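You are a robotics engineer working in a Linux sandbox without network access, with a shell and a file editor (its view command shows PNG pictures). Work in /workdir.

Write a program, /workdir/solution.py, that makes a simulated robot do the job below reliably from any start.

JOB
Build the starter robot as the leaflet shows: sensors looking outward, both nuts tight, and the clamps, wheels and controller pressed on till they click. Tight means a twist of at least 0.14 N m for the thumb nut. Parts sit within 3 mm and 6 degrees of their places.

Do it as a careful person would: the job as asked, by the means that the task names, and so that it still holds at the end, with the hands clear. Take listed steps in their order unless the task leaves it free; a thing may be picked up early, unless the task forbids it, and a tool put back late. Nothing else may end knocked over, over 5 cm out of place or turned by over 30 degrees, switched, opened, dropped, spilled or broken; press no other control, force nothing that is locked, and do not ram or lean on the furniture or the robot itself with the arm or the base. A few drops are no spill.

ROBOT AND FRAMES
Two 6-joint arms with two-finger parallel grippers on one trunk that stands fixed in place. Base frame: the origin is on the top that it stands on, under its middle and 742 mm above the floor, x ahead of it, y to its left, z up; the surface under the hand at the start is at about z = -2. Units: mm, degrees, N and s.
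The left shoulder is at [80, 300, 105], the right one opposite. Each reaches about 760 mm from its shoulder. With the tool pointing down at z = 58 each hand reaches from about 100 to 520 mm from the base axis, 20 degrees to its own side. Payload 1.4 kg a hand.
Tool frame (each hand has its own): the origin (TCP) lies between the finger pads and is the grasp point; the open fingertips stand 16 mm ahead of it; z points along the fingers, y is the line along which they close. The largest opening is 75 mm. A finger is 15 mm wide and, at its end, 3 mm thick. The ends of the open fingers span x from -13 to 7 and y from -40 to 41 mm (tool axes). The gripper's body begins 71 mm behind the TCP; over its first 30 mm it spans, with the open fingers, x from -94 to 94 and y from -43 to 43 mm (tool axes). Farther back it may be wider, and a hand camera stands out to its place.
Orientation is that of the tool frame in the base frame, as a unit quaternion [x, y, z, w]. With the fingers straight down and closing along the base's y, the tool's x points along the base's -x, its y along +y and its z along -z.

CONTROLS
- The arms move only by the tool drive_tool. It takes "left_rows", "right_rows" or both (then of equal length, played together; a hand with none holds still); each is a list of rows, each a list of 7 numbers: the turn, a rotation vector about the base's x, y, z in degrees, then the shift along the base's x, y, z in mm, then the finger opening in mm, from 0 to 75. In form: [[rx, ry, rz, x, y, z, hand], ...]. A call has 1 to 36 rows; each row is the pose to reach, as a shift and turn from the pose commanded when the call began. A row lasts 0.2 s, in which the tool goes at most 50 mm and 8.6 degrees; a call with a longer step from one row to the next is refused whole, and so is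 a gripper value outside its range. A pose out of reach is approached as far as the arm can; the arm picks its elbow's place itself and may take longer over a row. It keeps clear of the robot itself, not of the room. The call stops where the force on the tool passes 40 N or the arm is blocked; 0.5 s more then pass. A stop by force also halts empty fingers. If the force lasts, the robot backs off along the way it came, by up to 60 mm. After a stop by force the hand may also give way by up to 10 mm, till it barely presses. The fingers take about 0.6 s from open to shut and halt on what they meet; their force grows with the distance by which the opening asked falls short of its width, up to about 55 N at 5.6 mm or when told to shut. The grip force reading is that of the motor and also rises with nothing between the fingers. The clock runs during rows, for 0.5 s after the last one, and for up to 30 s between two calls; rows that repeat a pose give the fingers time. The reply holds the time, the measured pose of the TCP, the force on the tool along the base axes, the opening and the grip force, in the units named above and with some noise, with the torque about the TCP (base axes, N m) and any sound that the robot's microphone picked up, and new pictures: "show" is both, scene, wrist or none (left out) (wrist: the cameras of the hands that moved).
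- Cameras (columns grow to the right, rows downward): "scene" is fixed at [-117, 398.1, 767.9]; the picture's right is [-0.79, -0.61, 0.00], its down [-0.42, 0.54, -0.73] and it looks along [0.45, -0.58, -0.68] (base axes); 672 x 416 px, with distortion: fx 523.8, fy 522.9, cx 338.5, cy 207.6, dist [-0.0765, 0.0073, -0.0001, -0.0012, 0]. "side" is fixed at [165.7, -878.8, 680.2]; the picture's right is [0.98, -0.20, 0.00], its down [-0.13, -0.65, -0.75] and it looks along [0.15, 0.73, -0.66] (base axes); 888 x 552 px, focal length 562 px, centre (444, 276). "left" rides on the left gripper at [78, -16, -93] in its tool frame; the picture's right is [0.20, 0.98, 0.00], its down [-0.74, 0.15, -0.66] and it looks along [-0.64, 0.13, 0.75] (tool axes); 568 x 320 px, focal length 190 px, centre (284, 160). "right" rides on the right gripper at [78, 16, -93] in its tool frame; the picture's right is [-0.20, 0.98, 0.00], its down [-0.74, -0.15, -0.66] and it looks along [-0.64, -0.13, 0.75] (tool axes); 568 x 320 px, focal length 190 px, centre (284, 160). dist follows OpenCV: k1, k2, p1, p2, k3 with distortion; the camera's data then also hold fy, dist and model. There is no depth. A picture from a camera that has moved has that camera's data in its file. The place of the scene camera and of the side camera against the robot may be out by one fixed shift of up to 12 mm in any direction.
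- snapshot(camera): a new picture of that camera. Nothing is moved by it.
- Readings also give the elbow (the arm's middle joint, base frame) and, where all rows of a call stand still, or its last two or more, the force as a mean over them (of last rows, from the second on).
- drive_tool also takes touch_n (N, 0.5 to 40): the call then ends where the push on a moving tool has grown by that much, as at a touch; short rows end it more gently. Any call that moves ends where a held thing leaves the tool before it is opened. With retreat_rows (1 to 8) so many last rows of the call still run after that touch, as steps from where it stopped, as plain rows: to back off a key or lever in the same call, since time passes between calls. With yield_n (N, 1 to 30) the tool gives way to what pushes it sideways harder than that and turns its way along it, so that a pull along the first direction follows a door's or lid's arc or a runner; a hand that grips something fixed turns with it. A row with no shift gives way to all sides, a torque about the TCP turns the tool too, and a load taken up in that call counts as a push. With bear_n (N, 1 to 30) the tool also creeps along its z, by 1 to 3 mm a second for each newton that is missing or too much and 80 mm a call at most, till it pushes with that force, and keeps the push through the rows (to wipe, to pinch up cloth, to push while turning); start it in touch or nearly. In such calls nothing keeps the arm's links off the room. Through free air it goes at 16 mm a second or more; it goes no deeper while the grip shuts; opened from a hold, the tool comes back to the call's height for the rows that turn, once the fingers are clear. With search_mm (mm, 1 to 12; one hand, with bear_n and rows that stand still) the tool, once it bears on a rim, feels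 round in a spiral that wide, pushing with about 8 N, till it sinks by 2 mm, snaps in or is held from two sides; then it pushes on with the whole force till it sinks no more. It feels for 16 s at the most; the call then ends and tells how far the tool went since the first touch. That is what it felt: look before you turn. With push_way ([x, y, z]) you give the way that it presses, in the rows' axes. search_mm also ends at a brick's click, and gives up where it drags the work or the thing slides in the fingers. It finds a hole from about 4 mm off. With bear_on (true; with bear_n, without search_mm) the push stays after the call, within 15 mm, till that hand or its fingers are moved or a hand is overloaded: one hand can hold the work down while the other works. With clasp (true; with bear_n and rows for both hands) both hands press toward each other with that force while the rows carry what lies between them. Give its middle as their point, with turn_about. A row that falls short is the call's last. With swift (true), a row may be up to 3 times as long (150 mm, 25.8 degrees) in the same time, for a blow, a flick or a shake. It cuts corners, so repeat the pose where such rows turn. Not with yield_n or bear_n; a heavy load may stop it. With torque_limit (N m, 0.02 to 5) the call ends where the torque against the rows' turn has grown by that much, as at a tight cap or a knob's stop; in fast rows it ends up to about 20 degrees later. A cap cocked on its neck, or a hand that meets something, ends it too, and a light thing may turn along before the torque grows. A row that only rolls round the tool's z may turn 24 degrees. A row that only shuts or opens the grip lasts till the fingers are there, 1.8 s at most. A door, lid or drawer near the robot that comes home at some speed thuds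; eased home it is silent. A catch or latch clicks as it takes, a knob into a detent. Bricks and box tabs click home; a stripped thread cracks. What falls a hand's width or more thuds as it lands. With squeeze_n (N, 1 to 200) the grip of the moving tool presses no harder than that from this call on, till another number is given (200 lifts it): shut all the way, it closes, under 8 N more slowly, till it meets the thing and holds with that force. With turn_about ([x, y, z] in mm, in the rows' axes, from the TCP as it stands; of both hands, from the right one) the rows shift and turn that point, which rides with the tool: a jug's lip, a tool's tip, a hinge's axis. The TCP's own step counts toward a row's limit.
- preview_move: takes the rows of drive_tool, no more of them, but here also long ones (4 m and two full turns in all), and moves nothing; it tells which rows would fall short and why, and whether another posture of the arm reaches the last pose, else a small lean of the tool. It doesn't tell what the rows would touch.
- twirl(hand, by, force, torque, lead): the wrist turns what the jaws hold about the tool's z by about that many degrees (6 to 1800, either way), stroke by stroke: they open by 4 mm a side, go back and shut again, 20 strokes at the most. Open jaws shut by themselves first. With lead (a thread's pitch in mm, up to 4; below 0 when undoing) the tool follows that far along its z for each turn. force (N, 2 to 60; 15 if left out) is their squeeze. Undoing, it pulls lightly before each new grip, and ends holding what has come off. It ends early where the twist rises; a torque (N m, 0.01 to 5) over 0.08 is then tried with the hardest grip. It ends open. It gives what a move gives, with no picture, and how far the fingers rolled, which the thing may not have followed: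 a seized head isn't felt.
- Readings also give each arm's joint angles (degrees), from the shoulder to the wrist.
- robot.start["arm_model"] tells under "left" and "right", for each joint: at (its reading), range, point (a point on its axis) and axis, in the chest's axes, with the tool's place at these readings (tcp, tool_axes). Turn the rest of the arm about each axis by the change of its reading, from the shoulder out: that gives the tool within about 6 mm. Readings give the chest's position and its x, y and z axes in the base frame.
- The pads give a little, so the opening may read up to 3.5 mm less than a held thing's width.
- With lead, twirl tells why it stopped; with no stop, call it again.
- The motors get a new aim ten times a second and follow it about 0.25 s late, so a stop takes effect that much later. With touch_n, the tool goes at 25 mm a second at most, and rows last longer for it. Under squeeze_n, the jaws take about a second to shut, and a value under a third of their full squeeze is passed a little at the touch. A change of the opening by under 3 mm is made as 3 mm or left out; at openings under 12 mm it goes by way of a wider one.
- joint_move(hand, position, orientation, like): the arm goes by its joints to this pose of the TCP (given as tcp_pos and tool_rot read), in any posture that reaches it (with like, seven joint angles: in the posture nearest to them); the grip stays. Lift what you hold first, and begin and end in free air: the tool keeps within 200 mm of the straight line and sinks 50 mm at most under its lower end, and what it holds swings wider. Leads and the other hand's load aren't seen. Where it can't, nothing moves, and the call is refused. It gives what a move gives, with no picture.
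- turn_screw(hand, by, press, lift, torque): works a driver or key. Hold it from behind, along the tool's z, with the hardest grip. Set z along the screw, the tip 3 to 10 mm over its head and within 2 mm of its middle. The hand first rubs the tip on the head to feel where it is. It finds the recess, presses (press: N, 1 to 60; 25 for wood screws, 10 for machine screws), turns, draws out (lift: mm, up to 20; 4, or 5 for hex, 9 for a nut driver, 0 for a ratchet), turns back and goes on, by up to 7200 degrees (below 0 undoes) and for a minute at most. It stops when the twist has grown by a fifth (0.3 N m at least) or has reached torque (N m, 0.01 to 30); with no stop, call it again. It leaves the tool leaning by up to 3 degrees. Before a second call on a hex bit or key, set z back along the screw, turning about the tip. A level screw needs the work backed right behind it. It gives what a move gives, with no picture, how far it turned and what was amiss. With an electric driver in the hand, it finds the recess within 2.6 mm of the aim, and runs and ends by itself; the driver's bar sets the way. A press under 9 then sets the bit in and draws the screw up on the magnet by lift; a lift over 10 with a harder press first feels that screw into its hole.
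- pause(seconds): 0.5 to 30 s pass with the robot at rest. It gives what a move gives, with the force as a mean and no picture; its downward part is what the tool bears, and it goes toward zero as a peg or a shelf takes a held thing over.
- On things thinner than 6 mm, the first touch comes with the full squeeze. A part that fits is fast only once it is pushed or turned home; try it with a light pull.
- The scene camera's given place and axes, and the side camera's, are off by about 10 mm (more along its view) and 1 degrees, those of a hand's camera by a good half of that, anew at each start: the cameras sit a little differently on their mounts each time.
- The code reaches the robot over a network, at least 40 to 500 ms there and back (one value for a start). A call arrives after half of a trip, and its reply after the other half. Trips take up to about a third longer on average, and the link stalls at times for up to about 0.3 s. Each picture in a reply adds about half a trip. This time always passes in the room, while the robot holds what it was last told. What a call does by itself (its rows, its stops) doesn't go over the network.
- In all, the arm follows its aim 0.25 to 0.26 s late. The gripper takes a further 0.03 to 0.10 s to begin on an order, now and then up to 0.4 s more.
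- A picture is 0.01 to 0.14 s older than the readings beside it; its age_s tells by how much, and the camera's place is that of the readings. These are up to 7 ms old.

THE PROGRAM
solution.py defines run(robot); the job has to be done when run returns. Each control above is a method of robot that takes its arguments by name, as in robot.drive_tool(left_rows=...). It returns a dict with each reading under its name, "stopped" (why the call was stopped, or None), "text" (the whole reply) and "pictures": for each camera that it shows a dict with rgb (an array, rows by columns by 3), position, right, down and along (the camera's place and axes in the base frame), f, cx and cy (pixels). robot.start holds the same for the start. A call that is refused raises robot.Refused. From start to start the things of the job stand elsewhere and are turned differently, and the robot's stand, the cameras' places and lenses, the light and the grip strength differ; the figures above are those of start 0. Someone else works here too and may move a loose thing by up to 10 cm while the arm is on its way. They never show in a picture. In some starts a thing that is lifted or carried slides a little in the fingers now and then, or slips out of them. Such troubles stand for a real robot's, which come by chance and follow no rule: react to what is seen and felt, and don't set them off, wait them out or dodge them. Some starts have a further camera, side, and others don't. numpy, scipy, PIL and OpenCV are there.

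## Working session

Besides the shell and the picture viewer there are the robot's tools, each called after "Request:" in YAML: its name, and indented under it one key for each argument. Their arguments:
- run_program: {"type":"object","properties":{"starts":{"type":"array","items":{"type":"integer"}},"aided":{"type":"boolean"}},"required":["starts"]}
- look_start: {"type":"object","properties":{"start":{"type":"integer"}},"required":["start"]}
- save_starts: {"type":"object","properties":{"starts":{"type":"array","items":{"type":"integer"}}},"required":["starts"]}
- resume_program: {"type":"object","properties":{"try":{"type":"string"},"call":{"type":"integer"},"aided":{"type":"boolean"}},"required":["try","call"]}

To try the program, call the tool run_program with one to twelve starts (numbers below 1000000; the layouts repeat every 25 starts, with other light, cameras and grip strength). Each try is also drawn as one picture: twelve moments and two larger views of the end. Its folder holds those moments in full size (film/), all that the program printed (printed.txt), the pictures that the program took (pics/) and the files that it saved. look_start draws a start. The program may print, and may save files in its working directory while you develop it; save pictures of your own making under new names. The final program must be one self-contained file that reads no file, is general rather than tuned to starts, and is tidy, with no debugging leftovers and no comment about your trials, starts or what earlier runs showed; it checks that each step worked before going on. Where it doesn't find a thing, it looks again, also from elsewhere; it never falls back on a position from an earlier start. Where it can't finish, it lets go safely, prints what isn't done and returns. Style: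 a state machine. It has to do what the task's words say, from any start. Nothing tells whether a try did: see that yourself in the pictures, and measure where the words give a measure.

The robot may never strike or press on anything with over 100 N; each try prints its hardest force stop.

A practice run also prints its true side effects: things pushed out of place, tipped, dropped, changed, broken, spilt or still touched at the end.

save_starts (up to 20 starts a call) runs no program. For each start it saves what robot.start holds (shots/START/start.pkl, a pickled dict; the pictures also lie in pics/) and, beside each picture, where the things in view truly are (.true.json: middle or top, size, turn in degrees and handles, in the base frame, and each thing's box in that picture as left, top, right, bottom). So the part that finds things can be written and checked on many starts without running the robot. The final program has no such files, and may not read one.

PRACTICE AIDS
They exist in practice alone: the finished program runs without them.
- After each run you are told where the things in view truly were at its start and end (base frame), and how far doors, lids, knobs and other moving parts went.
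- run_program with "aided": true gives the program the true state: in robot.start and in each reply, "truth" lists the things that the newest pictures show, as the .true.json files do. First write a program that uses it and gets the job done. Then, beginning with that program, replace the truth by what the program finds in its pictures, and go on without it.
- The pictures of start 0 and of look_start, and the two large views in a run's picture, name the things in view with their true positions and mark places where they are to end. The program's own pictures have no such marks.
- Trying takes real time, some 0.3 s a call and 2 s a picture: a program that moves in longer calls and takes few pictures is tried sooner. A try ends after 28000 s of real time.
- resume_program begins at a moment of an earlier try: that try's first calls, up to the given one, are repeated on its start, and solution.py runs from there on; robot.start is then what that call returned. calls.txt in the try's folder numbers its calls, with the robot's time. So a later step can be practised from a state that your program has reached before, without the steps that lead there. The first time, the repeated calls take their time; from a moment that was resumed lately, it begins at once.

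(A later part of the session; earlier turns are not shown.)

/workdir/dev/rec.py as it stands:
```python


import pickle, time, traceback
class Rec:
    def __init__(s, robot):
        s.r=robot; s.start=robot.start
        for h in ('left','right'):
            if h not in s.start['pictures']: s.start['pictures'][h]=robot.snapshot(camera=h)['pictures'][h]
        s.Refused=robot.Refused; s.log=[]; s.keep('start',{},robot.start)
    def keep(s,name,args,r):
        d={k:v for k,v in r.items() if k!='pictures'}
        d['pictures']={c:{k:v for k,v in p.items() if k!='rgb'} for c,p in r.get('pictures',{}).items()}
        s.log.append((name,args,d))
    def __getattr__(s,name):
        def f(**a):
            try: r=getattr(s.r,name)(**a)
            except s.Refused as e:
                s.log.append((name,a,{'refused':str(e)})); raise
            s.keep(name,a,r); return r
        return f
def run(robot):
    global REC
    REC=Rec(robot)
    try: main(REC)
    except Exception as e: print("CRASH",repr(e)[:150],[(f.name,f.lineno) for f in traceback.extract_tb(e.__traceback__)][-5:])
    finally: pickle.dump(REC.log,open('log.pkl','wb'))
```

Request:
run_program:
  starts: [0,2,3,6,8,12,15,19]
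  aided: true

```text
start 0: the program ran to its end; ended at 833 s after 534 calls; force stops 0; side effects: sr clamp is still touched; picture: runs/039_start0/film.png
truly, at the start (base frame, mm): robot chassis middle [287.0, -230.0, 23.0], turned -11.0 degrees; square motor middle [230.0, -117.0, 6.0], turned 81.0 degrees; square motor middle [390.0, -251.0, 6.0], turned 130.0 degrees; spacer middle [449.0, -366.0, 10.0], turned -177.0 degrees; spacer middle [372.0, -108.0, 10.0], turned 66.0 degrees; spacer middle [478.0, -399.0, 10.0], turned -19.0 degrees; spacer middle [212.0, -340.0, 10.0], turned -122.0 degrees; deck board middle [394.0, 23.0, 15.0], turned -83.0 degrees; yellow battery middle [284.0, 63.0, 6.0], turned -71.0 degrees; wall sensor middle [439.0, -129.0, 12.0], turned 120.0 degrees; wall sensor middle [439.0, -333.0, 12.0], turned -169.0 degrees; wall sensor middle [533.0, -442.0, 12.0], turned 174.0 degrees; motor clamp middle [414.0, 132.0, 5.0], turned 76.0 degrees; drive wheel middle [144.0, -90.0, 22.0], turned -120.0 degrees; thumb nut middle [339.0, -567.0, 6.0], turned -89.0 degrees; motor clamp middle [298.0, -332.0, 5.0], turned 75.0 degrees
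truly, at the end (base frame, mm): robot chassis middle [327.0, -193.0, 23.0], turned -6.0 degrees; square motor middle [361.0, -169.0, 18.0], turned -96.0 degrees; square motor middle [298.0, -162.0, 18.0], turned 84.0 degrees; spacer middle [449.0, -366.0, 10.0], turned -177.0 degrees; spacer middle [372.0, -108.0, 10.0], turned 66.0 degrees; spacer middle [478.0, -399.0, 10.0], turned -19.0 degrees; spacer middle [212.0, -340.0, 10.0], turned -122.0 degrees; deck board middle [394.0, 23.0, 15.0], turned -83.0 degrees; yellow battery middle [284.0, 63.0, 6.0], turned -71.0 degrees; wall sensor middle [439.0, -129.0, 12.0], turned 120.0 degrees; wall sensor middle [439.0, -333.0, 12.0], turned -169.0 degrees; wall sensor middle [533.0, -442.0, 12.0], turned 174.0 degrees; motor clamp middle [353.0, -168.0, 38.0], turned 174.0 degrees; drive wheel middle [144.0, -90.0, 22.0], turned -120.0 degrees; thumb nut middle [339.0, -567.0, 6.0], turned -89.0 degrees; motor clamp middle [298.0, -332.0, 5.0], turned 75.0 degrees
home 2 calls 534 last the clamp does not go in

start 2: the program ran to its end; ended at 210 s after 34 calls; force stops 0; side effects: none; picture: runs/039_start2/film.png
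truly, at the start (base frame, mm): robot chassis middle [354.0, -81.0, 24.0], turned 135.0 degrees; square motor middle [258.0, -219.0, 7.0], turned 105.0 degrees; square motor middle [446.0, -200.0, 7.0], turned 157.0 degrees; spacer middle [222.0, -251.0, 11.0], turned 82.0 degrees; spacer middle [513.0, -393.0, 11.0], turned -136.0 degrees; spacer middle [76.0, -41.0, 11.0], turned -97.0 degrees; spacer middle [511.0, -122.0, 11.0], turned -2.0 degrees; deck board middle [270.0, 82.0, 16.0], turned -68.0 degrees; yellow battery middle [259.0, 247.0, 6.0], turned 43.0 degrees; wall sensor middle [285.0, -291.0, 13.0], turned -39.0 degrees; wall sensor middle [306.0, -156.0, 13.0], turned -25.0 degrees; wall sensor middle [440.0, -419.0, 13.0], turned 127.0 degrees; motor clamp middle [223.0, -76.0, 6.0], turned -34.0 degrees; drive wheel middle [157.0, -105.0, 23.0], turned -41.0 degrees; thumb nut middle [398.0, -381.0, 6.0], turned 60.0 degrees; motor clamp middle [534.0, -352.0, 6.0], turned 93.0 degrees
truly, at the end (base frame, mm): robot chassis middle [289.0, -285.0, 24.0], turned 173.0 degrees; square motor middle [226.0, -277.0, 7.0], turned -172.0 degrees; square motor middle [460.0, -171.0, 7.0], turned 72.0 degrees; spacer middle [197.0, -271.0, 11.0], turned 76.0 degrees; spacer middle [513.0, -393.0, 11.0], turned -136.0 degrees; spacer middle [28.0, -44.0, 11.0], turned -149.0 degrees; spacer middle [503.0, -144.0, 11.0], turned 24.0 degrees; deck board middle [28.0, -130.0, 16.0], turned -41.0 degrees; yellow battery middle [259.0, 247.0, 6.0], turned 43.0 degrees; wall sensor middle [286.0, -354.0, 9.0], turned 21.0 degrees; wall sensor middle [264.0, -351.0, 4.0], turned -97.0 degrees; wall sensor middle [440.0, -419.0, 13.0], turned 127.0 degrees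; motor clamp middle [194.0, -172.0, 9.0], turned 71.0 degrees; drive wheel middle [118.0, -160.0, 23.0], turned -98.0 degrees; thumb nut middle [398.0, -381.0, 6.0], turned 60.0 degrees; drive wheel middle [515.0, -293.0, 23.0], turned -56.0 degrees
home 0 calls 34 last no motor can be brought to its place

start 3: the program ran to its end; ended at 964 s after 390 calls; force stops 0; side effects: none; picture: runs/039_start3/film.png
truly, at the start (base frame, mm): robot chassis middle [250.0, 204.0, 18.0], turned -133.0 degrees; square motor middle [426.0, 199.0, 1.0], turned 75.0 degrees; square motor middle [166.0, 135.0, 1.0], turned 36.0 degrees; spacer middle [533.0, 371.0, 5.0], turned -61.0 degrees; spacer middle [116.0, 4.0, 5.0], turned -22.0 degrees; spacer middle [525.0, 96.0, 5.0], turned -92.0 degrees; spacer middle [266.0, 82.0, 5.0], turned -146.0 degrees; deck board middle [532.0, 232.0, 10.0], turned -115.0 degrees; yellow battery middle [619.0, 367.0, 1.0], turned 102.0 degrees; wall sensor middle [429.0, 110.0, 7.0], turned -35.0 degrees; wall sensor middle [209.0, -140.0, 7.0], turned -100.0 degrees; wall sensor middle [450.0, 155.0, 7.0], turned 73.0 degrees; motor clamp middle [346.0, 91.0, 0.0], turned 129.0 degrees; drive wheel middle [344.0, 347.0, 17.0], turned -147.0 degrees; thumb nut middle [317.0, 130.0, 1.0], turned -40.0 degrees; motor clamp middle [356.0, 246.0, 0.0], turned 180.0 degrees
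truly, at the end (base frame, mm): robot chassis middle [250.0, 210.0, 18.0], turned -134.0 degrees; square motor middle [291.0, 214.0, 13.0], turned 135.0 degrees; square motor middle [248.0, 169.0, 13.0], turned 112.0 degrees; spacer middle [533.0, 371.0, 5.0], turned -61.0 degrees; spacer middle [116.0, 4.0, 5.0], turned -22.0 degrees; spacer middle [525.0, 96.0, 5.0], turned -92.0 degrees; spacer middle [266.0, 82.0, 5.0], turned -146.0 degrees; deck board middle [532.0, 232.0, 10.0], turned -115.0 degrees; yellow battery middle [237.0, 222.0, 14.0], turned -134.0 degrees; wall sensor middle [241.0, 265.0, 19.0], turned 180.0 degrees; wall sensor middle [209.0, -140.0, 7.0], turned -100.0 degrees; wall sensor middle [195.0, 217.0, 19.0], turned -89.0 degrees; motor clamp middle [286.0, 208.0, 15.0], turned 46.0 degrees; drive wheel middle [307.0, 230.0, 13.0], turned 134.0 degrees; thumb nut middle [317.0, 130.0, 1.0], turned -40.0 degrees; motor clamp middle [253.0, 174.0, 15.0], turned -133.0 degrees
home 9 calls 390 last the right arm cannot get out of the way

start 6: the program ran to its end; ended at 748 s after 283 calls; force stops 1, the hardest at 47 N; side effects: sr chassis is still touched; sr motor is still touched; picture: runs/039_start6/film.png
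truly, at the start (base frame, mm): robot chassis middle [356.0, -81.0, 23.0], turned -176.0 degrees; square motor middle [185.0, 126.0, 7.0], turned 89.0 degrees; square motor middle [247.0, -67.0, 7.0], turned 85.0 degrees; spacer middle [246.0, 118.0, 11.0], turned 92.0 degrees; spacer middle [199.0, 45.0, 11.0], turned 84.0 degrees; spacer middle [174.0, -144.0, 11.0], turned -146.0 degrees; spacer middle [288.0, -196.0, 11.0], turned -117.0 degrees; deck board middle [380.0, 259.0, 16.0], turned -69.0 degrees; yellow battery middle [389.0, 391.0, 6.0], turned 124.0 degrees; wall sensor middle [284.0, -347.0, 13.0], turned -100.0 degrees; wall sensor middle [457.0, -126.0, 13.0], turned -122.0 degrees; wall sensor middle [438.0, -255.0, 13.0], turned -1.0 degrees; motor clamp middle [231.0, 165.0, 6.0], turned 33.0 degrees; drive wheel middle [144.0, 217.0, 22.0], turned -123.0 degrees; thumb nut middle [301.0, 73.0, 6.0], turned 111.0 degrees; motor clamp middle [421.0, 17.0, 6.0], turned 18.0 degrees
truly, at the end (base frame, mm): robot chassis middle [332.0, -95.0, 50.0], turned -173.0 degrees; square motor middle [361.0, -119.0, 70.0], turned -173.0 degrees; square motor middle [314.0, -125.0, 27.0], turned 9.0 degrees; spacer middle [246.0, 118.0, 11.0], turned 92.0 degrees; spacer middle [199.0, 45.0, 11.0], turned 84.0 degrees; spacer middle [174.0, -144.0, 11.0], turned -146.0 degrees; spacer middle [288.0, -196.0, 11.0], turned -117.0 degrees; deck board middle [380.0, 259.0, 16.0], turned -69.0 degrees; yellow battery middle [389.0, 391.0, 6.0], turned 124.0 degrees; wall sensor middle [284.0, -347.0, 13.0], turned -100.0 degrees; wall sensor middle [495.0, -146.0, 5.0], turned -142.0 degrees; wall sensor middle [438.0, -255.0, 13.0], turned -1.0 degrees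; motor clamp middle [231.0, 165.0, 6.0], turned 33.0 degrees; drive wheel middle [144.0, 217.0, 22.0], turned -123.0 degrees; thumb nut middle [301.0, 73.0, 6.0], turned 111.0 degrees; motor clamp middle [421.0, 17.0, 6.0], turned 18.0 degrees
home 1 calls 283 last the chassis is not where it was

start 8: the program ran to its end; ended at 1203 s after 279 calls; force stops 0; side effects: none; picture: runs/039_start8/film.png
truly, at the start (base frame, mm): robot chassis middle [294.0, 136.0, 20.0], turned -70.0 degrees; square motor middle [323.0, 251.0, 3.0], turned 122.0 degrees; square motor middle [327.0, 24.0, 3.0], turned 90.0 degrees; spacer middle [433.0, 205.0, 7.0], turned 178.0 degrees; spacer middle [292.0, 44.0, 7.0], turned -46.0 degrees; spacer middle [112.0, 150.0, 7.0], turned 34.0 degrees; spacer middle [231.0, -297.0, 7.0], turned -31.0 degrees; deck board middle [403.0, 392.0, 12.0], turned -81.0 degrees; yellow battery middle [243.0, 293.0, 3.0], turned 134.0 degrees; wall sensor middle [140.0, -64.0, 9.0], turned -148.0 degrees; wall sensor middle [185.0, 40.0, 9.0], turned -169.0 degrees; wall sensor middle [354.0, -236.0, 9.0], turned 10.0 degrees; motor clamp middle [374.0, 497.0, 2.0], turned -141.0 degrees; drive wheel middle [313.0, 367.0, 19.0], turned -89.0 degrees; thumb nut middle [356.0, -43.0, 3.0], turned 20.0 degrees; motor clamp middle [387.0, 238.0, 2.0], turned -178.0 degrees
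truly, at the end (base frame, mm): robot chassis middle [293.0, 140.0, 20.0], turned -70.0 degrees; square motor middle [309.0, 179.0, 15.0], turned -163.0 degrees; square motor middle [330.0, 120.0, 16.0], turned 105.0 degrees; spacer middle [433.0, 205.0, 7.0], turned 178.0 degrees; spacer middle [292.0, 44.0, 7.0], turned -46.0 degrees; spacer middle [112.0, 150.0, 7.0], turned 34.0 degrees; spacer middle [231.0, -297.0, 7.0], turned -31.0 degrees; deck board middle [403.0, 392.0, 12.0], turned -81.0 degrees; yellow battery middle [243.0, 293.0, 3.0], turned 134.0 degrees; wall sensor middle [140.0, -64.0, 9.0], turned -148.0 degrees; wall sensor middle [185.0, 40.0, 9.0], turned -169.0 degrees; wall sensor middle [354.0, -236.0, 9.0], turned 10.0 degrees; motor clamp middle [374.0, 497.0, 2.0], turned -141.0 degrees; drive wheel middle [313.0, 367.0, 19.0], turned -89.0 degrees; thumb nut middle [356.0, -43.0, 3.0], turned 20.0 degrees; motor clamp middle [311.0, 172.0, 17.0], turned 110.0 degrees
home 3 calls 279 last no clamp was found

start 12: the program ran to its end; ended at 220 s after 33 calls; force stops 0; side effects: none; picture: runs/039_start12/film.png
truly, at the start (base frame, mm): robot chassis middle [318.0, 98.0, 17.0], turned 170.0 degrees; square motor middle [103.0, 185.0, 0.0], turned 75.0 degrees; square motor middle [87.0, 64.0, 0.0], turned 135.0 degrees; spacer middle [234.0, 1.0, 4.0], turned 143.0 degrees; spacer middle [277.0, 204.0, 4.0], turned 19.0 degrees; spacer middle [158.0, 46.0, 4.0], turned -34.0 degrees; spacer middle [343.0, -85.0, 4.0], turned -18.0 degrees; deck board middle [305.0, 367.0, 9.0], turned -79.0 degrees; yellow battery middle [221.0, 432.0, 0.0], turned 43.0 degrees; wall sensor middle [224.0, 82.0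, 6.0], turned -173.0 degrees; wall sensor middle [266.0, -273.0, 6.0], turned 101.0 degrees; wall sensor middle [239.0, -165.0, 6.0], turned 157.0 degrees; motor clamp middle [181.0, 152.0, -1.0], turned -155.0 degrees; drive wheel middle [213.0, 280.0, 16.0], turned -111.0 degrees; thumb nut middle [434.0, -273.0, 0.0], turned -7.0 degrees; motor clamp middle [127.0, -141.0, -1.0], turned 150.0 degrees
truly, at the end (base frame, mm): robot chassis middle [318.0, 98.0, 17.0], turned 170.0 degrees; square motor middle [103.0, 185.0, 0.0], turned 75.0 degrees; square motor middle [87.0, 64.0, 0.0], turned 135.0 degrees; spacer middle [234.0, 1.0, 4.0], turned 143.0 degrees; spacer middle [277.0, 204.0, 4.0], turned 19.0 degrees; spacer middle [158.0, 46.0, 4.0], turned -34.0 degrees; spacer middle [343.0, -85.0, 4.0], turned -18.0 degrees; deck board middle [305.0, 367.0, 9.0], turned -79.0 degrees; yellow battery middle [221.0, 432.0, 0.0], turned 43.0 degrees; wall sensor middle [224.0, 82.0, 6.0], turned -173.0 degrees; wall sensor middle [266.0, -273.0, 6.0], turned 101.0 degrees; wall sensor middle [239.0, -165.0, 6.0], turned 157.0 degrees; motor clamp middle [181.0, 152.0, -1.0], turned -155.0 degrees; drive wheel middle [213.0, 280.0, 16.0], turned -111.0 degrees; thumb nut middle [434.0, -273.0, 0.0], turned -7.0 degrees; motor clamp middle [127.0, -141.0, -1.0], turned 150.0 degrees
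home 0 calls 33 last no motor can be brought to its place

start 15: the program ran to its end; ended at 501 s after 188 calls; force stops 1, the hardest at 40 N; side effects: none; picture: runs/039_start15/film.png
truly, at the start (base frame, mm): robot chassis middle [338.0, 32.0, 16.0], turned -118.0 degrees; square motor middle [244.0, -110.0, 0.0], turned 155.0 degrees; square motor middle [391.0, -95.0, 0.0], turned 109.0 degrees; spacer middle [318.0, 195.0, 4.0], turned 124.0 degrees; spacer middle [251.0, -271.0, 4.0], turned -79.0 degrees; spacer middle [198.0, 44.0, 4.0], turned -119.0 degrees; spacer middle [233.0, -26.0, 4.0], turned -1.0 degrees; deck board middle [209.0, 140.0, 9.0], turned -37.0 degrees; yellow battery middle [146.0, -29.0, -1.0], turned 95.0 degrees; wall sensor middle [528.0, -94.0, 6.0], turned -171.0 degrees; wall sensor middle [267.0, -229.0, 6.0], turned -161.0 degrees; wall sensor middle [639.0, -196.0, 6.0], turned 27.0 degrees; motor clamp middle [269.0, 175.0, -1.0], turned -36.0 degrees; drive wheel middle [177.0, -86.0, 15.0], turned -50.0 degrees; thumb nut middle [422.0, -41.0, -1.0], turned 78.0 degrees; motor clamp middle [172.0, -158.0, -1.0], turned -128.0 degrees
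truly, at the end (base frame, mm): robot chassis middle [342.0, 31.0, 16.0], turned -117.0 degrees; square motor middle [352.0, -9.0, 12.0], turned 61.0 degrees; square motor middle [381.0, 47.0, 12.0], turned -28.0 degrees; spacer middle [318.0, 195.0, 4.0], turned 124.0 degrees; spacer middle [251.0, -271.0, 4.0], turned -79.0 degrees; spacer middle [198.0, 44.0, 4.0], turned -119.0 degrees; spacer middle [233.0, -26.0, 4.0], turned -1.0 degrees; deck board middle [208.0, 139.0, 9.0], turned -37.0 degrees; yellow battery middle [146.0, -29.0, -1.0], turned 95.0 degrees; wall sensor middle [528.0, -94.0, 6.0], turned -171.0 degrees; wall sensor middle [267.0, -229.0, 6.0], turned -161.0 degrees; wall sensor middle [639.0, -196.0, 6.0], turned 27.0 degrees; motor clamp middle [294.0, 165.0, 3.0], turned 168.0 degrees; drive wheel middle [177.0, -86.0, 15.0], turned -50.0 degrees; thumb nut middle [422.0, -41.0, -1.0], turned 78.0 degrees; motor clamp middle [355.0, -2.0, 13.0], turned -117.0 degrees
home 3 calls 188 last no clamp can be brought to its place

start 19: the program ran to its end; ended at 851 s after 477 calls; force stops 0; side effects: sr wheel is still touched; picture: runs/039_start19/film.png
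truly, at the start (base frame, mm): robot chassis middle [309.0, 26.0, 17.0], turned 1.0 degrees; square motor middle [175.0, 63.0, 1.0], turned 77.0 degrees; square motor middle [391.0, -88.0, 1.0], turned 118.0 degrees; spacer middle [398.0, 91.0, 5.0], turned 81.0 degrees; spacer middle [471.0, -2.0, 5.0], turned 92.0 degrees; spacer middle [385.0, 289.0, 5.0], turned -94.0 degrees; spacer middle [237.0, 131.0, 5.0], turned 45.0 degrees; deck board middle [475.0, 257.0, 10.0], turned -101.0 degrees; yellow battery middle [335.0, 340.0, 0.0], turned -101.0 degrees; wall sensor middle [443.0, -148.0, 7.0], turned -36.0 degrees; wall sensor middle [509.0, -208.0, 7.0], turned 47.0 degrees; wall sensor middle [288.0, -267.0, 7.0], turned -152.0 degrees; motor clamp middle [386.0, 199.0, 0.0], turned -54.0 degrees; drive wheel middle [313.0, 220.0, 16.0], turned -73.0 degrees; thumb nut middle [405.0, 22.0, 0.0], turned 34.0 degrees; motor clamp middle [484.0, 155.0, 0.0], turned 35.0 degrees
truly, at the end (base frame, mm): robot chassis middle [338.0, -4.0, 17.0], turned 1.0 degrees; square motor middle [307.0, 23.0, 13.0], turned -89.0 degrees; square motor middle [370.0, 24.0, 13.0], turned -89.0 degrees; spacer middle [398.0, 91.0, 5.0], turned 81.0 degrees; spacer middle [471.0, -2.0, 5.0], turned 92.0 degrees; spacer middle [385.0, 289.0, 5.0], turned -94.0 degrees; spacer middle [237.0, 131.0, 5.0], turned 45.0 degrees; deck board middle [475.0, 257.0, 10.0], turned -101.0 degrees; yellow battery middle [335.0, 340.0, 0.0], turned -101.0 degrees; wall sensor middle [443.0, -148.0, 7.0], turned -36.0 degrees; wall sensor middle [509.0, -208.0, 7.0], turned 47.0 degrees; wall sensor middle [288.0, -267.0, 7.0], turned -152.0 degrees; motor clamp middle [314.0, 23.0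, 14.0], turned 1.0 degrees; drive wheel middle [406.0, 27.0, 28.0], turned -90.0 degrees; thumb nut middle [406.0, 23.0, 0.0], turned 34.0 degrees; motor clamp middle [362.0, 23.0, 14.0], turned 1.0 degrees
home 4 calls 477 last something is in the way of the wheel
```

```bash
cd /workdir && ls && wc -l src/*.py dev/*.py && ls runs | tail -12 && cat mk.sh && cat exp/b2.py && cat d.py
```

```text
ba.py
d.py
dev
dp.py
ed.py
exp
fing.py
ins.py
leaf.pkl
lg.py
mk.sh
montage.py
mv.py
pics
runs
shots
shp.py
solution.py
src
start0
t_a.py
t_arm.py
t_asm.py
t_c1.py
t_chas.py
t_dbg.py
t_det.py
t_det2.py
t_det3.py
t_ekf.py
t_ekf2.py
t_ekf3.py
t_fing.py
t_geo.py
t_leaf.py
t_map.py
t_nut.py
t_plan.py
t_slide.py
t_sv.py
t_sv2.py
t_v.py
t_v2.py
tl.py
tr.py
tt.py
v.py
   161 src/a_geometry.py
   125 src/b_solids.py
    71 src/c_shapes.py
   186 src/d_picture.py
    83 src/e_world.py
   150 src/f_kit.py
   131 src/g_arms.py
   184 src/h_room.py
    91 src/i_eyes.py
    44 src/ia_leaflet.py
   132 src/ia_spotting.py
   206 src/ib_survey.py
   226 src/j_plans.py
   219 src/k_skills.py
   124 src/l_fastening.py
   111 src/m_builder.py
    83 dev/aid.py
    26 dev/rec.py
  2353 total
035_start11
036_start6
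037_start6
038_start11
039_start0
039_start12
039_start15
039_start19
039_start2
039_start3
039_start6
039_start8
#!/bin/bash
# [RESUME="runs/X/state_N.pkl ..."] ./mk.sh exp/X.py
cd /workdir; cat src/*.py dev/rec.py dev/aid.py "$@" > solution.py
for r in $RESUME; do echo "import base64; STATES.append(pickle.loads(base64.b64decode('$(base64 -w0 $r)')))" >> solution.py; done
python3 -c "import solution"
def main(robot):
    w=Builder(robot)
    w.build(w.choose if resume(w) else w.orient)
    print('home',sum(t.home for t in w.fitted),'calls',N(),'last',w.trouble if w.setbacks else '')
# d.py RUN [a b] : dbg lines, twist lines packed
import sys,re,glob
run=sorted(glob.glob(f'/workdir/runs/{sys.argv[1]}*'))[0]; a,b=map(int,sys.argv[2:4]) if len(sys.argv)>3 else (0,99999)
for l in open(run+'/dbg.txt'):
    n=int(l.split()[0]); w=l.split()
    if not a<=n<=b or len(w)<2: continue
    if w[1]=='twist': print(f"t{w[2]}/{float(w[3])*100:.0f}",end=' ')
    elif w[1].startswith('T['): print(re.sub(r'\s+',' ',' '.join(w[1:])),end='; ') if '-t' in sys.argv else 0
    elif 'the torque grew' in l: print('Q',end=' ')
    else: print(re.sub(r'\s+',' ',l)[:170])
```

```bash
cd /workdir && cat src/m_builder.py
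```

```text
# ------------------------------------------------------------------ the state machine

PARTS = [kind for kind in KINDS.values() if kind.pinches]
PATIENCE = 4


class Builder(Fastener):
    """Each state is a method that does one step and gives the next state."""

    def __init__(self, robot):
        super().__init__(robot)
        self.part = self.taking = self.putting = self.trouble = None

    def build(self, state):
        while state and self.setbacks < PATIENCE:
            try:
                state = state()
            except Trouble as trouble:
                log("TROUBLE", trouble, where(trouble))
                if isinstance(trouble, Awkward) and self.slides < PATIENCE:
                    state = self.shift_chassis
                else:
                    self.trouble, self.setbacks, state = trouble, self.setbacks + 1, self.recover

    def open_seats(self):
        """The empty seats of the leaflet's first step that is not done."""
        empty = [seat for seat in SEATS if not any(thing.seat is seat for thing in self.fitted)]
        return [seat for seat in empty if seat.kind is empty[0].kind]

    def orient(self):
        self.locate_leaflet()
        self.survey(PARTS, 36)
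        self.refine_leaflet()
        return self.choose

    def choose(self):
        log("", save(self))
        seats = self.open_seats()
        if any(thing not in self.things for thing in self.fitted) or not self.all_of(KINDS["chassis"]):
            return self.seek_chassis
        if not all(thing.home for thing in self.fitted):
            return self.fasten
        if not seats:
            return None
        if all(thing.seat for thing in self.all_of(seats[0].kind)):
            return self.seek_part
        self.part, self.taking, self.putting = self.plan(seats)
        return self.deliver if self.holder(self.part) else self.take

    def seek_chassis(self):
        self.survey([KINDS["chassis"]], 25)
        if self.lacking([KINDS["chassis"]]):
            raise Trouble("the chassis was not found")
        for thing in self.fitted:
            thing.place = self.chassis.place
        self.things += self.fitted
        return self.choose

    def seek_part(self):
        kind = self.open_seats()[0].kind
        self.survey([kind], 6)
        self.upset |= set(self.lacking([kind]))
        self.survey([kind], 25)
        if all(thing.seat for thing in self.all_of(kind)):
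            raise Trouble(f"no {kind.name} was found")
        return self.choose

    def take(self):
        self.pick(self.part, self.taking)
        return self.deliver

    def deliver(self):
        if self.putting.station.seat:
            self.fit(self.part, self.putting)
            self.setbacks = self.slides = 0
        else:
            self.set_down(self.part, self.putting)
        return self.choose

    def shift_chassis(self):
        self.slides += 1
        self.slide(*self.plan_slide())
        return self.choose

    def fasten(self):
        self.part = next(thing for thing in self.fitted if not thing.home)
        ways = {"": self.press_again, "hooks": self.press_on, "click": self.press_on, "shaft": self.squeeze_on, "thread": self.screw_down}
        ways[self.part.seat.hold](self.part)
        if not self.part.home:
            raise Trouble(f"the {self.part.kind.name} is not fast")
        return self.choose

    def recover(self):
        """Forgets what was lost and takes the hands up out of the work."""
        if isinstance(self.trouble, Lost):
            thing, arm = self.trouble.thing, self.holder(self.trouble.thing)
            if not arm or arm.gap < 6:
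                self.forget(thing)
            if arm and arm.gap < 6:
                arm.held = None
                self.upset.add(thing.kind)
            if thing.seat:
                self.fitted.remove(thing)
                self.upset.add(thing.kind)
        for arm in self.arms:
            if arm.tool[2, 3] < self.world.table + 75:
                arm.command, arm.busy = None, False
                arm.move(shift(z=10) @ arm.tool @ shift(z=arm.tool[2, 3] - self.world.table - 80), 8)
        return self.choose
```

```bash
cd /workdir && cat src/f_kit.py src/g_arms.py
```

```text
# ------------------------------------------------------------------ the kit: how its parts lie, are held and go together

PAD = 10.0
FOOTING = np.array([22.0, 38.0])


@dataclass(eq=False)
class Pinch:
    """Where the pads take a part: they close along the frame's y from so much room, and their tips keep over the floor."""
    frame: np.ndarray
    width: float
    cost: float = 0.0
    room: float = 14.0
    floor: float = 2.6

    @property
    def gap(self):
        return self.width + self.room


@dataclass(eq=False)
class Grasp:
    """A pinch and the tool's pose for it, in the part's frame."""
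    pinch: Pinch
    tool: np.ndarray


@dataclass(eq=False)
class Kind:
    name: str
    count: int
    solid: Solid
    colours: list = field(default_factory=list)
    pinches: list = field(default_factory=list)
    twins: list = field(default_factory=lambda: [SAME])
    falls: list = field(default_factory=list)
    leans: dict = field(default_factory=lambda: {0: 0})

    def __post_init__(self):
        self.skeleton = self.solid.skeleton(3 if self.solid.radius < 100 else self.solid.radius / 12)
        self.rests = [SAME] + [shift(*-carry(fall, self.solid.middle)[:2], -carry(fall, self.solid.corners)[:, 2].min()) @ fall
                               for fall in self.falls]
        self.grasps = [Grasp(pinch, pinch.frame @ turn(z=flip) @ turn(y=tilt) @ DOWN @ shift(z=-PAD))
                       for pinch in self.pinches for flip in (0, 180) for tilt in np.arange(-180, 180, 11.25)]

    def stands(self):
        """The rests in which the part may be put down, each with the leans from which it tips back into it."""
        return [(self.rests[index], np.arange(-lean, lean + 1, 11.25)) for index, lean in self.leans.items()]

    def turned(self, pose):
        """By how many degrees a pose in the part's frame differs from the nearest of its twins."""
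        return np.arccos(min(max(np.trace(pose @ twin) for twin in self.twins) / 2 - 1, 1)) / RAD

    def period(self, rest):
        """The turn on the table after which a part that rests like this looks the same."""
        return 360 / sum((rest @ twin @ inv(rest))[2, 2] > 0.999 for twin in self.twins)


@dataclass(eq=False)
class Seat:
    """A part's pose on the chassis, and how far out of it, along way, it may land on rims and begins to bind."""
    kind: Kind
    pose: np.ndarray
    rims: tuple
    snug: float = 0.0
    hold: str = ""
    way: tuple = (0, 0, 1)
    wall: tuple = (0, 0, 0)

    @property
    def entry(self):
        return self.rims[0]

    @property
    def foot(self):
        """Where a push on the part passes into the chassis."""
        corners = carry(self.pose, self.kind.solid.corners)
        return corners[corners[:, 2] < corners[:, 2].min() + 0.1].mean(0) + (0, 0, 4)

    @property
    def push(self):
        """The way to push on the part so that the push ends between the chassis' feet and does not tip it."""
        slope = (np.clip(self.foot[:2], -FOOTING, FOOTING) - self.foot[:2]) / self.foot[2]
        return np.r_[slope / max(length(slope) / 0.24, 1), -1]

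    @property
    def short(self):
        """How far short of its seat the part is brought, if it is made fast in a step of its own."""
        return self.snug * (self.hold in ("hooks", "shaft", "thread"))


@dataclass(eq=False)
class Thing:
    """A thing rides at offset on a place of the world, or in the tool of the arm that holds it."""
    kind: Kind
    place: np.ndarray
    offset: np.ndarray
    seat: Seat = None
    belief: float = 0.0
    lead: float = 0.0
    home: bool = False
    screwed: float = 0.0
    twist: float = 0.0

    @property
    def sure(self):
        """Whether enough views agree that it is there, and on the way it lies."""
        return self.belief >= 1.5 and self.lead >= 0.2


def spins(axis, count, height=0.0):
    return [shift(z=height) @ turn(**{axis: 360 * index / count}) @ shift(z=-height) for index in range(count)]


ACROSS = turn(z=90)
KINDS = {kind.name: kind for kind in (
    Kind("chassis", 1, CHASSIS, [BLUE], [Pinch(shift(0, POSTS[0][1], PLATE + 23) @ ACROSS, 57, room=18)]),
    Kind("motor", 2, MOTOR, [BRASS, BRONZE], [Pinch(shift(0, 0, 14.5), 16)], spins("x", 4, 8)),
    Kind("clamp", 2, CLAMP, [ORANGE], [Pinch(shift(-4, 0, 6.9) @ turn(y=-90), 23), Pinch(shift(-10.4, 0, 6.9) @ turn(y=-90) @ ACROSS, 13.8)],
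         spins("x", 2, 6.9), [turn(y=90), turn(y=-90), turn(x=90)],
         {0: 0, 1: 22.5}),
    Kind("wheel", 2, WHEEL, [BLACK], [Pinch(shift(z=24), 40), Pinch(shift(z=38) @ ACROSS, 12, 30)], spins("x", 24, 24), [SAME, turn(y=90), turn(y=-90)], {1: 0}),
    Kind("battery", 1, BATTERY, [YELLOW], [Pinch(shift(z=12), 22), Pinch(shift(z=12) @ ACROSS, 44, 10)], spins("z", 2), [turn(x=90), turn(x=180)]),
    Kind("sensor", 3, SENSOR, [BLACK, GREEN, RED], [Pinch(shift(z=20) @ ACROSS, 18)], falls=[turn(x=-93), turn(x=70), turn(y=90), turn(y=-90)]),
    Kind("spacer", 4, SPACER, [CREAM], [Pinch(shift(z=21), 12)], spins("z", 24), [turn(x=90)]),
    Kind("deck", 1, DECK, [JADE], [Pinch(shift(z=21.5) @ ACROSS, 21)], falls=[SAME], leans={1: 0}),
    Kind("nut", 2, NUT, [BRASS], [Pinch(shift(z=12.5), 22)], spins("z", 24), [turn(x=180), turn(x=90)]),
    Kind("controller", 1, CONTROLLER, [NAVY], [Pinch(shift(0, -3, 15.8) @ ACROSS, 13.6)], falls=[turn(y=180), turn(y=110), turn(y=-110)]),
    Kind("strip", 1, STRIP, [WHITE], twins=spins("z", 2)),
    Kind("wheel stand", 2, WHEEL_STAND), Kind("deck stand", 1, DECK_STAND), Kind("leaflet", 1, LEAFLET))}

SIDES = ((1, SAME), (-1, turn(z=180)))
ON_PLATE = shift(z=PLATE)
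SEATS = [
    *[Seat(KINDS["motor"], ON_PLATE @ shift(24 * side, AXLE) @ facing, (9.5, 6.8, 5), 2.8, wall=(-side, 0, 0)) for side, facing in SIDES],
    *[Seat(KINDS["clamp"], ON_PLATE @ shift(24 * side, AXLE, 9.6) @ turn(y=90) @ shift(z=-6.9), (16, 6.8), 4, "hooks") for side, _ in SIDES],
    *[Seat(KINDS["wheel"], ON_PLATE @ shift(53 * side, AXLE, -16) @ facing, (10,), 3, "shaft", (side, 0, 0)) for side, facing in SIDES],
    Seat(KINDS["battery"], ON_PLATE @ shift(0, -17.5, 1.4), (3,)),
    *[Seat(KINDS["sensor"], ON_PLATE @ slot, (7.9,), 5) for slot in SLOTS],
    *[Seat(KINDS["spacer"], ON_PLATE @ shift(x, y), (37 if y > AXLE else 30.7,)) for x, y in POSTS],
    Seat(KINDS["deck"], ON_PLATE @ shift(0, AXLE, 12), (13, 7)),
    *[Seat(KINDS["nut"], ON_PLATE @ shift(x, y, 26), (11.2,), 5.5, "thread") for x, y in POSTS[2:]],
    Seat(KINDS["controller"], ON_PLATE @ shift(0, AXLE, 26.6), (7,), 3, "click")]
AXLE_ENDS = Kind("axle", 0, MOTOR, pinches=[Pinch(shift(10, 0, 16.2) @ ACROSS, 56, room=8, floor=PLATE + 10.2)])
FINGERTIPS = Kind("top of a part", 0, MOTOR, pinches=[Pinch(shift(z=9), 0, room=0)], twins=spins("z", 12))
BRACE = Kind("top of the chassis", 0, MOTOR, pinches=[Pinch(shift(z=11) @ turn(x=lean), 0, room=0) for lean in (0, 32, 50)], twins=spins("z", 18))
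ON_THREAD = Grasp(Pinch(SAME, 22, room=11), shift(z=14 + PAD) @ DOWN @ shift(1.3))
BRACE_SPOTS = [shift(x, -17, PLATE + height) for x, height in ((-33, 0), (-11, 16.4), (11, 16.4), (33, 0))]


# ------------------------------------------------------------------ moving one arm

READING_SIGNS = {"left": np.array([-1, 1, 1, 1, -1, -1]), "right": np.ones(6)}
STIFFNESS = np.array([100.0, 100, 100, 10, 10, 10])
STICKING = np.array([1.3, 1.3, 1.3, 3, 3, 3])
WIDE = 75.0


class Trouble(Exception):
    """A step did not work out."""


class Lost(Trouble):
    """A thing is not where it was thought to be."""

    def __init__(self, thing):
        super().__init__(f"the {thing.kind.name} is not where it was")
        self.thing = thing


class Awkward(Trouble):
    """The chassis stands badly for the next step."""


class Arm:
    """One arm with its readings, its camera and what it holds. Poses given to it are true ones."""

    def __init__(self, hand, world, call):
        self.hand, self.world, self.call = hand, world, call
        self.joints = self.command = self.held = self.grasp = self.first_hold = None
        self.gap = self.opening = WIDE
        self.force, self.torque, self.free_lag = np.zeros(3), np.zeros(3), np.zeros(6)
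        self.mount, self.busy = MOUNTS[hand], False

    def read(self, reply):
        angles = np.array(reply[self.hand + "_joint angles"])[[0, 1, 3, 4, 5, 6]] - (0, 0, 0, 0, 90, 0)
        pose = shift(*reply[self.hand + "_tcp_pos"])
        pose[:3, :3] = Rotation.from_quat(reply[self.hand + "_tool_rot"]).as_matrix()
        pose[:3, :3] = between(forward(self.hand, angles * READING_SIGNS[self.hand]), pose, 0.4)[:3, :3]
        joints = inverse(self.hand, pose)
        if self.joints is not None and np.abs(joints - self.joints).max() > 0.3:
            self.world.travel(self.hand, np.abs(joints - self.joints).max())
        self.joints, self.gap = joints, reply[self.hand + "_finger_gap"]
        self.force = np.array(reply.get(self.hand + "_mean force", reply[self.hand + "_force"]))
        self.torque = np.array(reply[self.hand + "_torque"])

    @property
    def tool(self):
        return self.world.tool(self.hand, self.joints)

    @property
    def camera(self):
        return self.tool @ self.mount

    def joints_for(self, pose):
        return self.world.joints(self.hand, pose)

    @property
    def lag(self):
        """By how much the soft joints trail their command."""
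        return np.zeros(6) if self.command is None else self.command - self.joints

    def send(self, commands, opening=None, show=None, **options):
        """One row for each commanded posture. An unknown command is first set to where the arm is."""
        if opening is not None:
            self.opening = float(np.clip(opening, 0, WIDE))
        if self.command is None:
            self.command = np.clip(self.joints, LOWEST + 1, HIGHEST - 1)
            pose = forward(self.hand, self.command)
            self.call("joint_move", hand=self.hand, position=pose[:3, 3].tolist(),
                      orientation=Rotation.from_matrix(pose[:3, :3]).as_quat().tolist())
        commands = np.clip(commands, LOWEST + 0.3, HIGHEST - 0.3)
        for first in range(0, len(commands), 36):
            start, part = forward(self.hand, self.command), commands[first:first + 36]
            rows = [np.r_[apart(start, forward(self.hand, joints)), self.opening].tolist() for joints in part]
            if show and first + 36 >= len(commands):
                options["show"] = show
            self.command = None
            reply = self.call("drive_tool", **{self.hand + "_rows": rows}, **options)
            if reply["stopped"] or "out of reach" in reply["text"]:
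                self.command = self.joints if "now the measured one" in reply["text"] else None
                break
            self.command = part[-1]
        return reply

    def play(self, postures, opening=None, **options):
        """Goes through the postures, leading the joints by as much as they trail now."""
        return self.send(np.add(postures, self.lag), opening, **options)

    def ease(self, lag, **options):
        """Takes back the push that has built up since the joints trailed by lag."""
        return self.send(postures_between(self.hand, self.joints + self.lag, self.joints + lag, 8), **options)

    def posture(self, pose):
        """The joints for a pose; where the arm's reach ends, the tool leans outward instead of falling short."""
        outward = np.r_[unit(np.cross(pose[:3, 3] - BASE[self.hand], (0, 0, 1))), 0, 0, 0]
        for lean in range(30):
            joints = self.joints_for(moved(pose, lean * outward))
            if joints[2] > LOWEST[2] + 3 and joints[3] < HIGHEST[3] - 2:
                break
        return joints

    def line(self, goal, pace=20.0):
        """The postures on the straight way to goal, pace mm apart at most."""
        start = self.tool
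        step = to_step(inv(start) @ goal)
        count = int(max(length(step[:3]) / min(8, pace / 2), length(step[3:]) / pace)) + 1
        return [self.posture(between(start, goal, (index + 1) / count)) for index in range(count)]

    def move(self, goal, pace=20.0, **options):
        """Goes straight to the goal, with no more lead than the joints need in free air."""
        postures, lag = self.line(goal, pace), np.clip(self.lag, self.free_lag - STICKING, self.free_lag + STICKING)
        return self.send(np.add(postures + postures[-1:] * ("show" in options), lag), **options)

    def settle(self, goal, tolerance=1.0):
        """Creeps up to the goal, again and again while the sticking joints leave the tool short of it."""
        for _ in range(4):
            if length(apart(self.tool, goal)[3:]) > tolerance:
                self.move(goal, 3)

    def grip(self, opening, **options):
        return self.play([self.joints], opening, **options)

    def strain(self, joints, point, force, moment=(0, 0, 0)):
        """By how much to lead the soft joints so that the hand puts this force (N) and moment (N mm) on a point."""
        frames = joint_frames(self.hand, joints)
        point = carry(frames[-1] @ inv(self.world.tool(self.hand, joints)), point)
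        torques = np.array([(np.cross(point - frame[:3, 3], force) + moment) @ frame[:3, axis] for frame, axis in zip(frames, AXES)])
        return torques / 1000 / STIFFNESS / RAD
```

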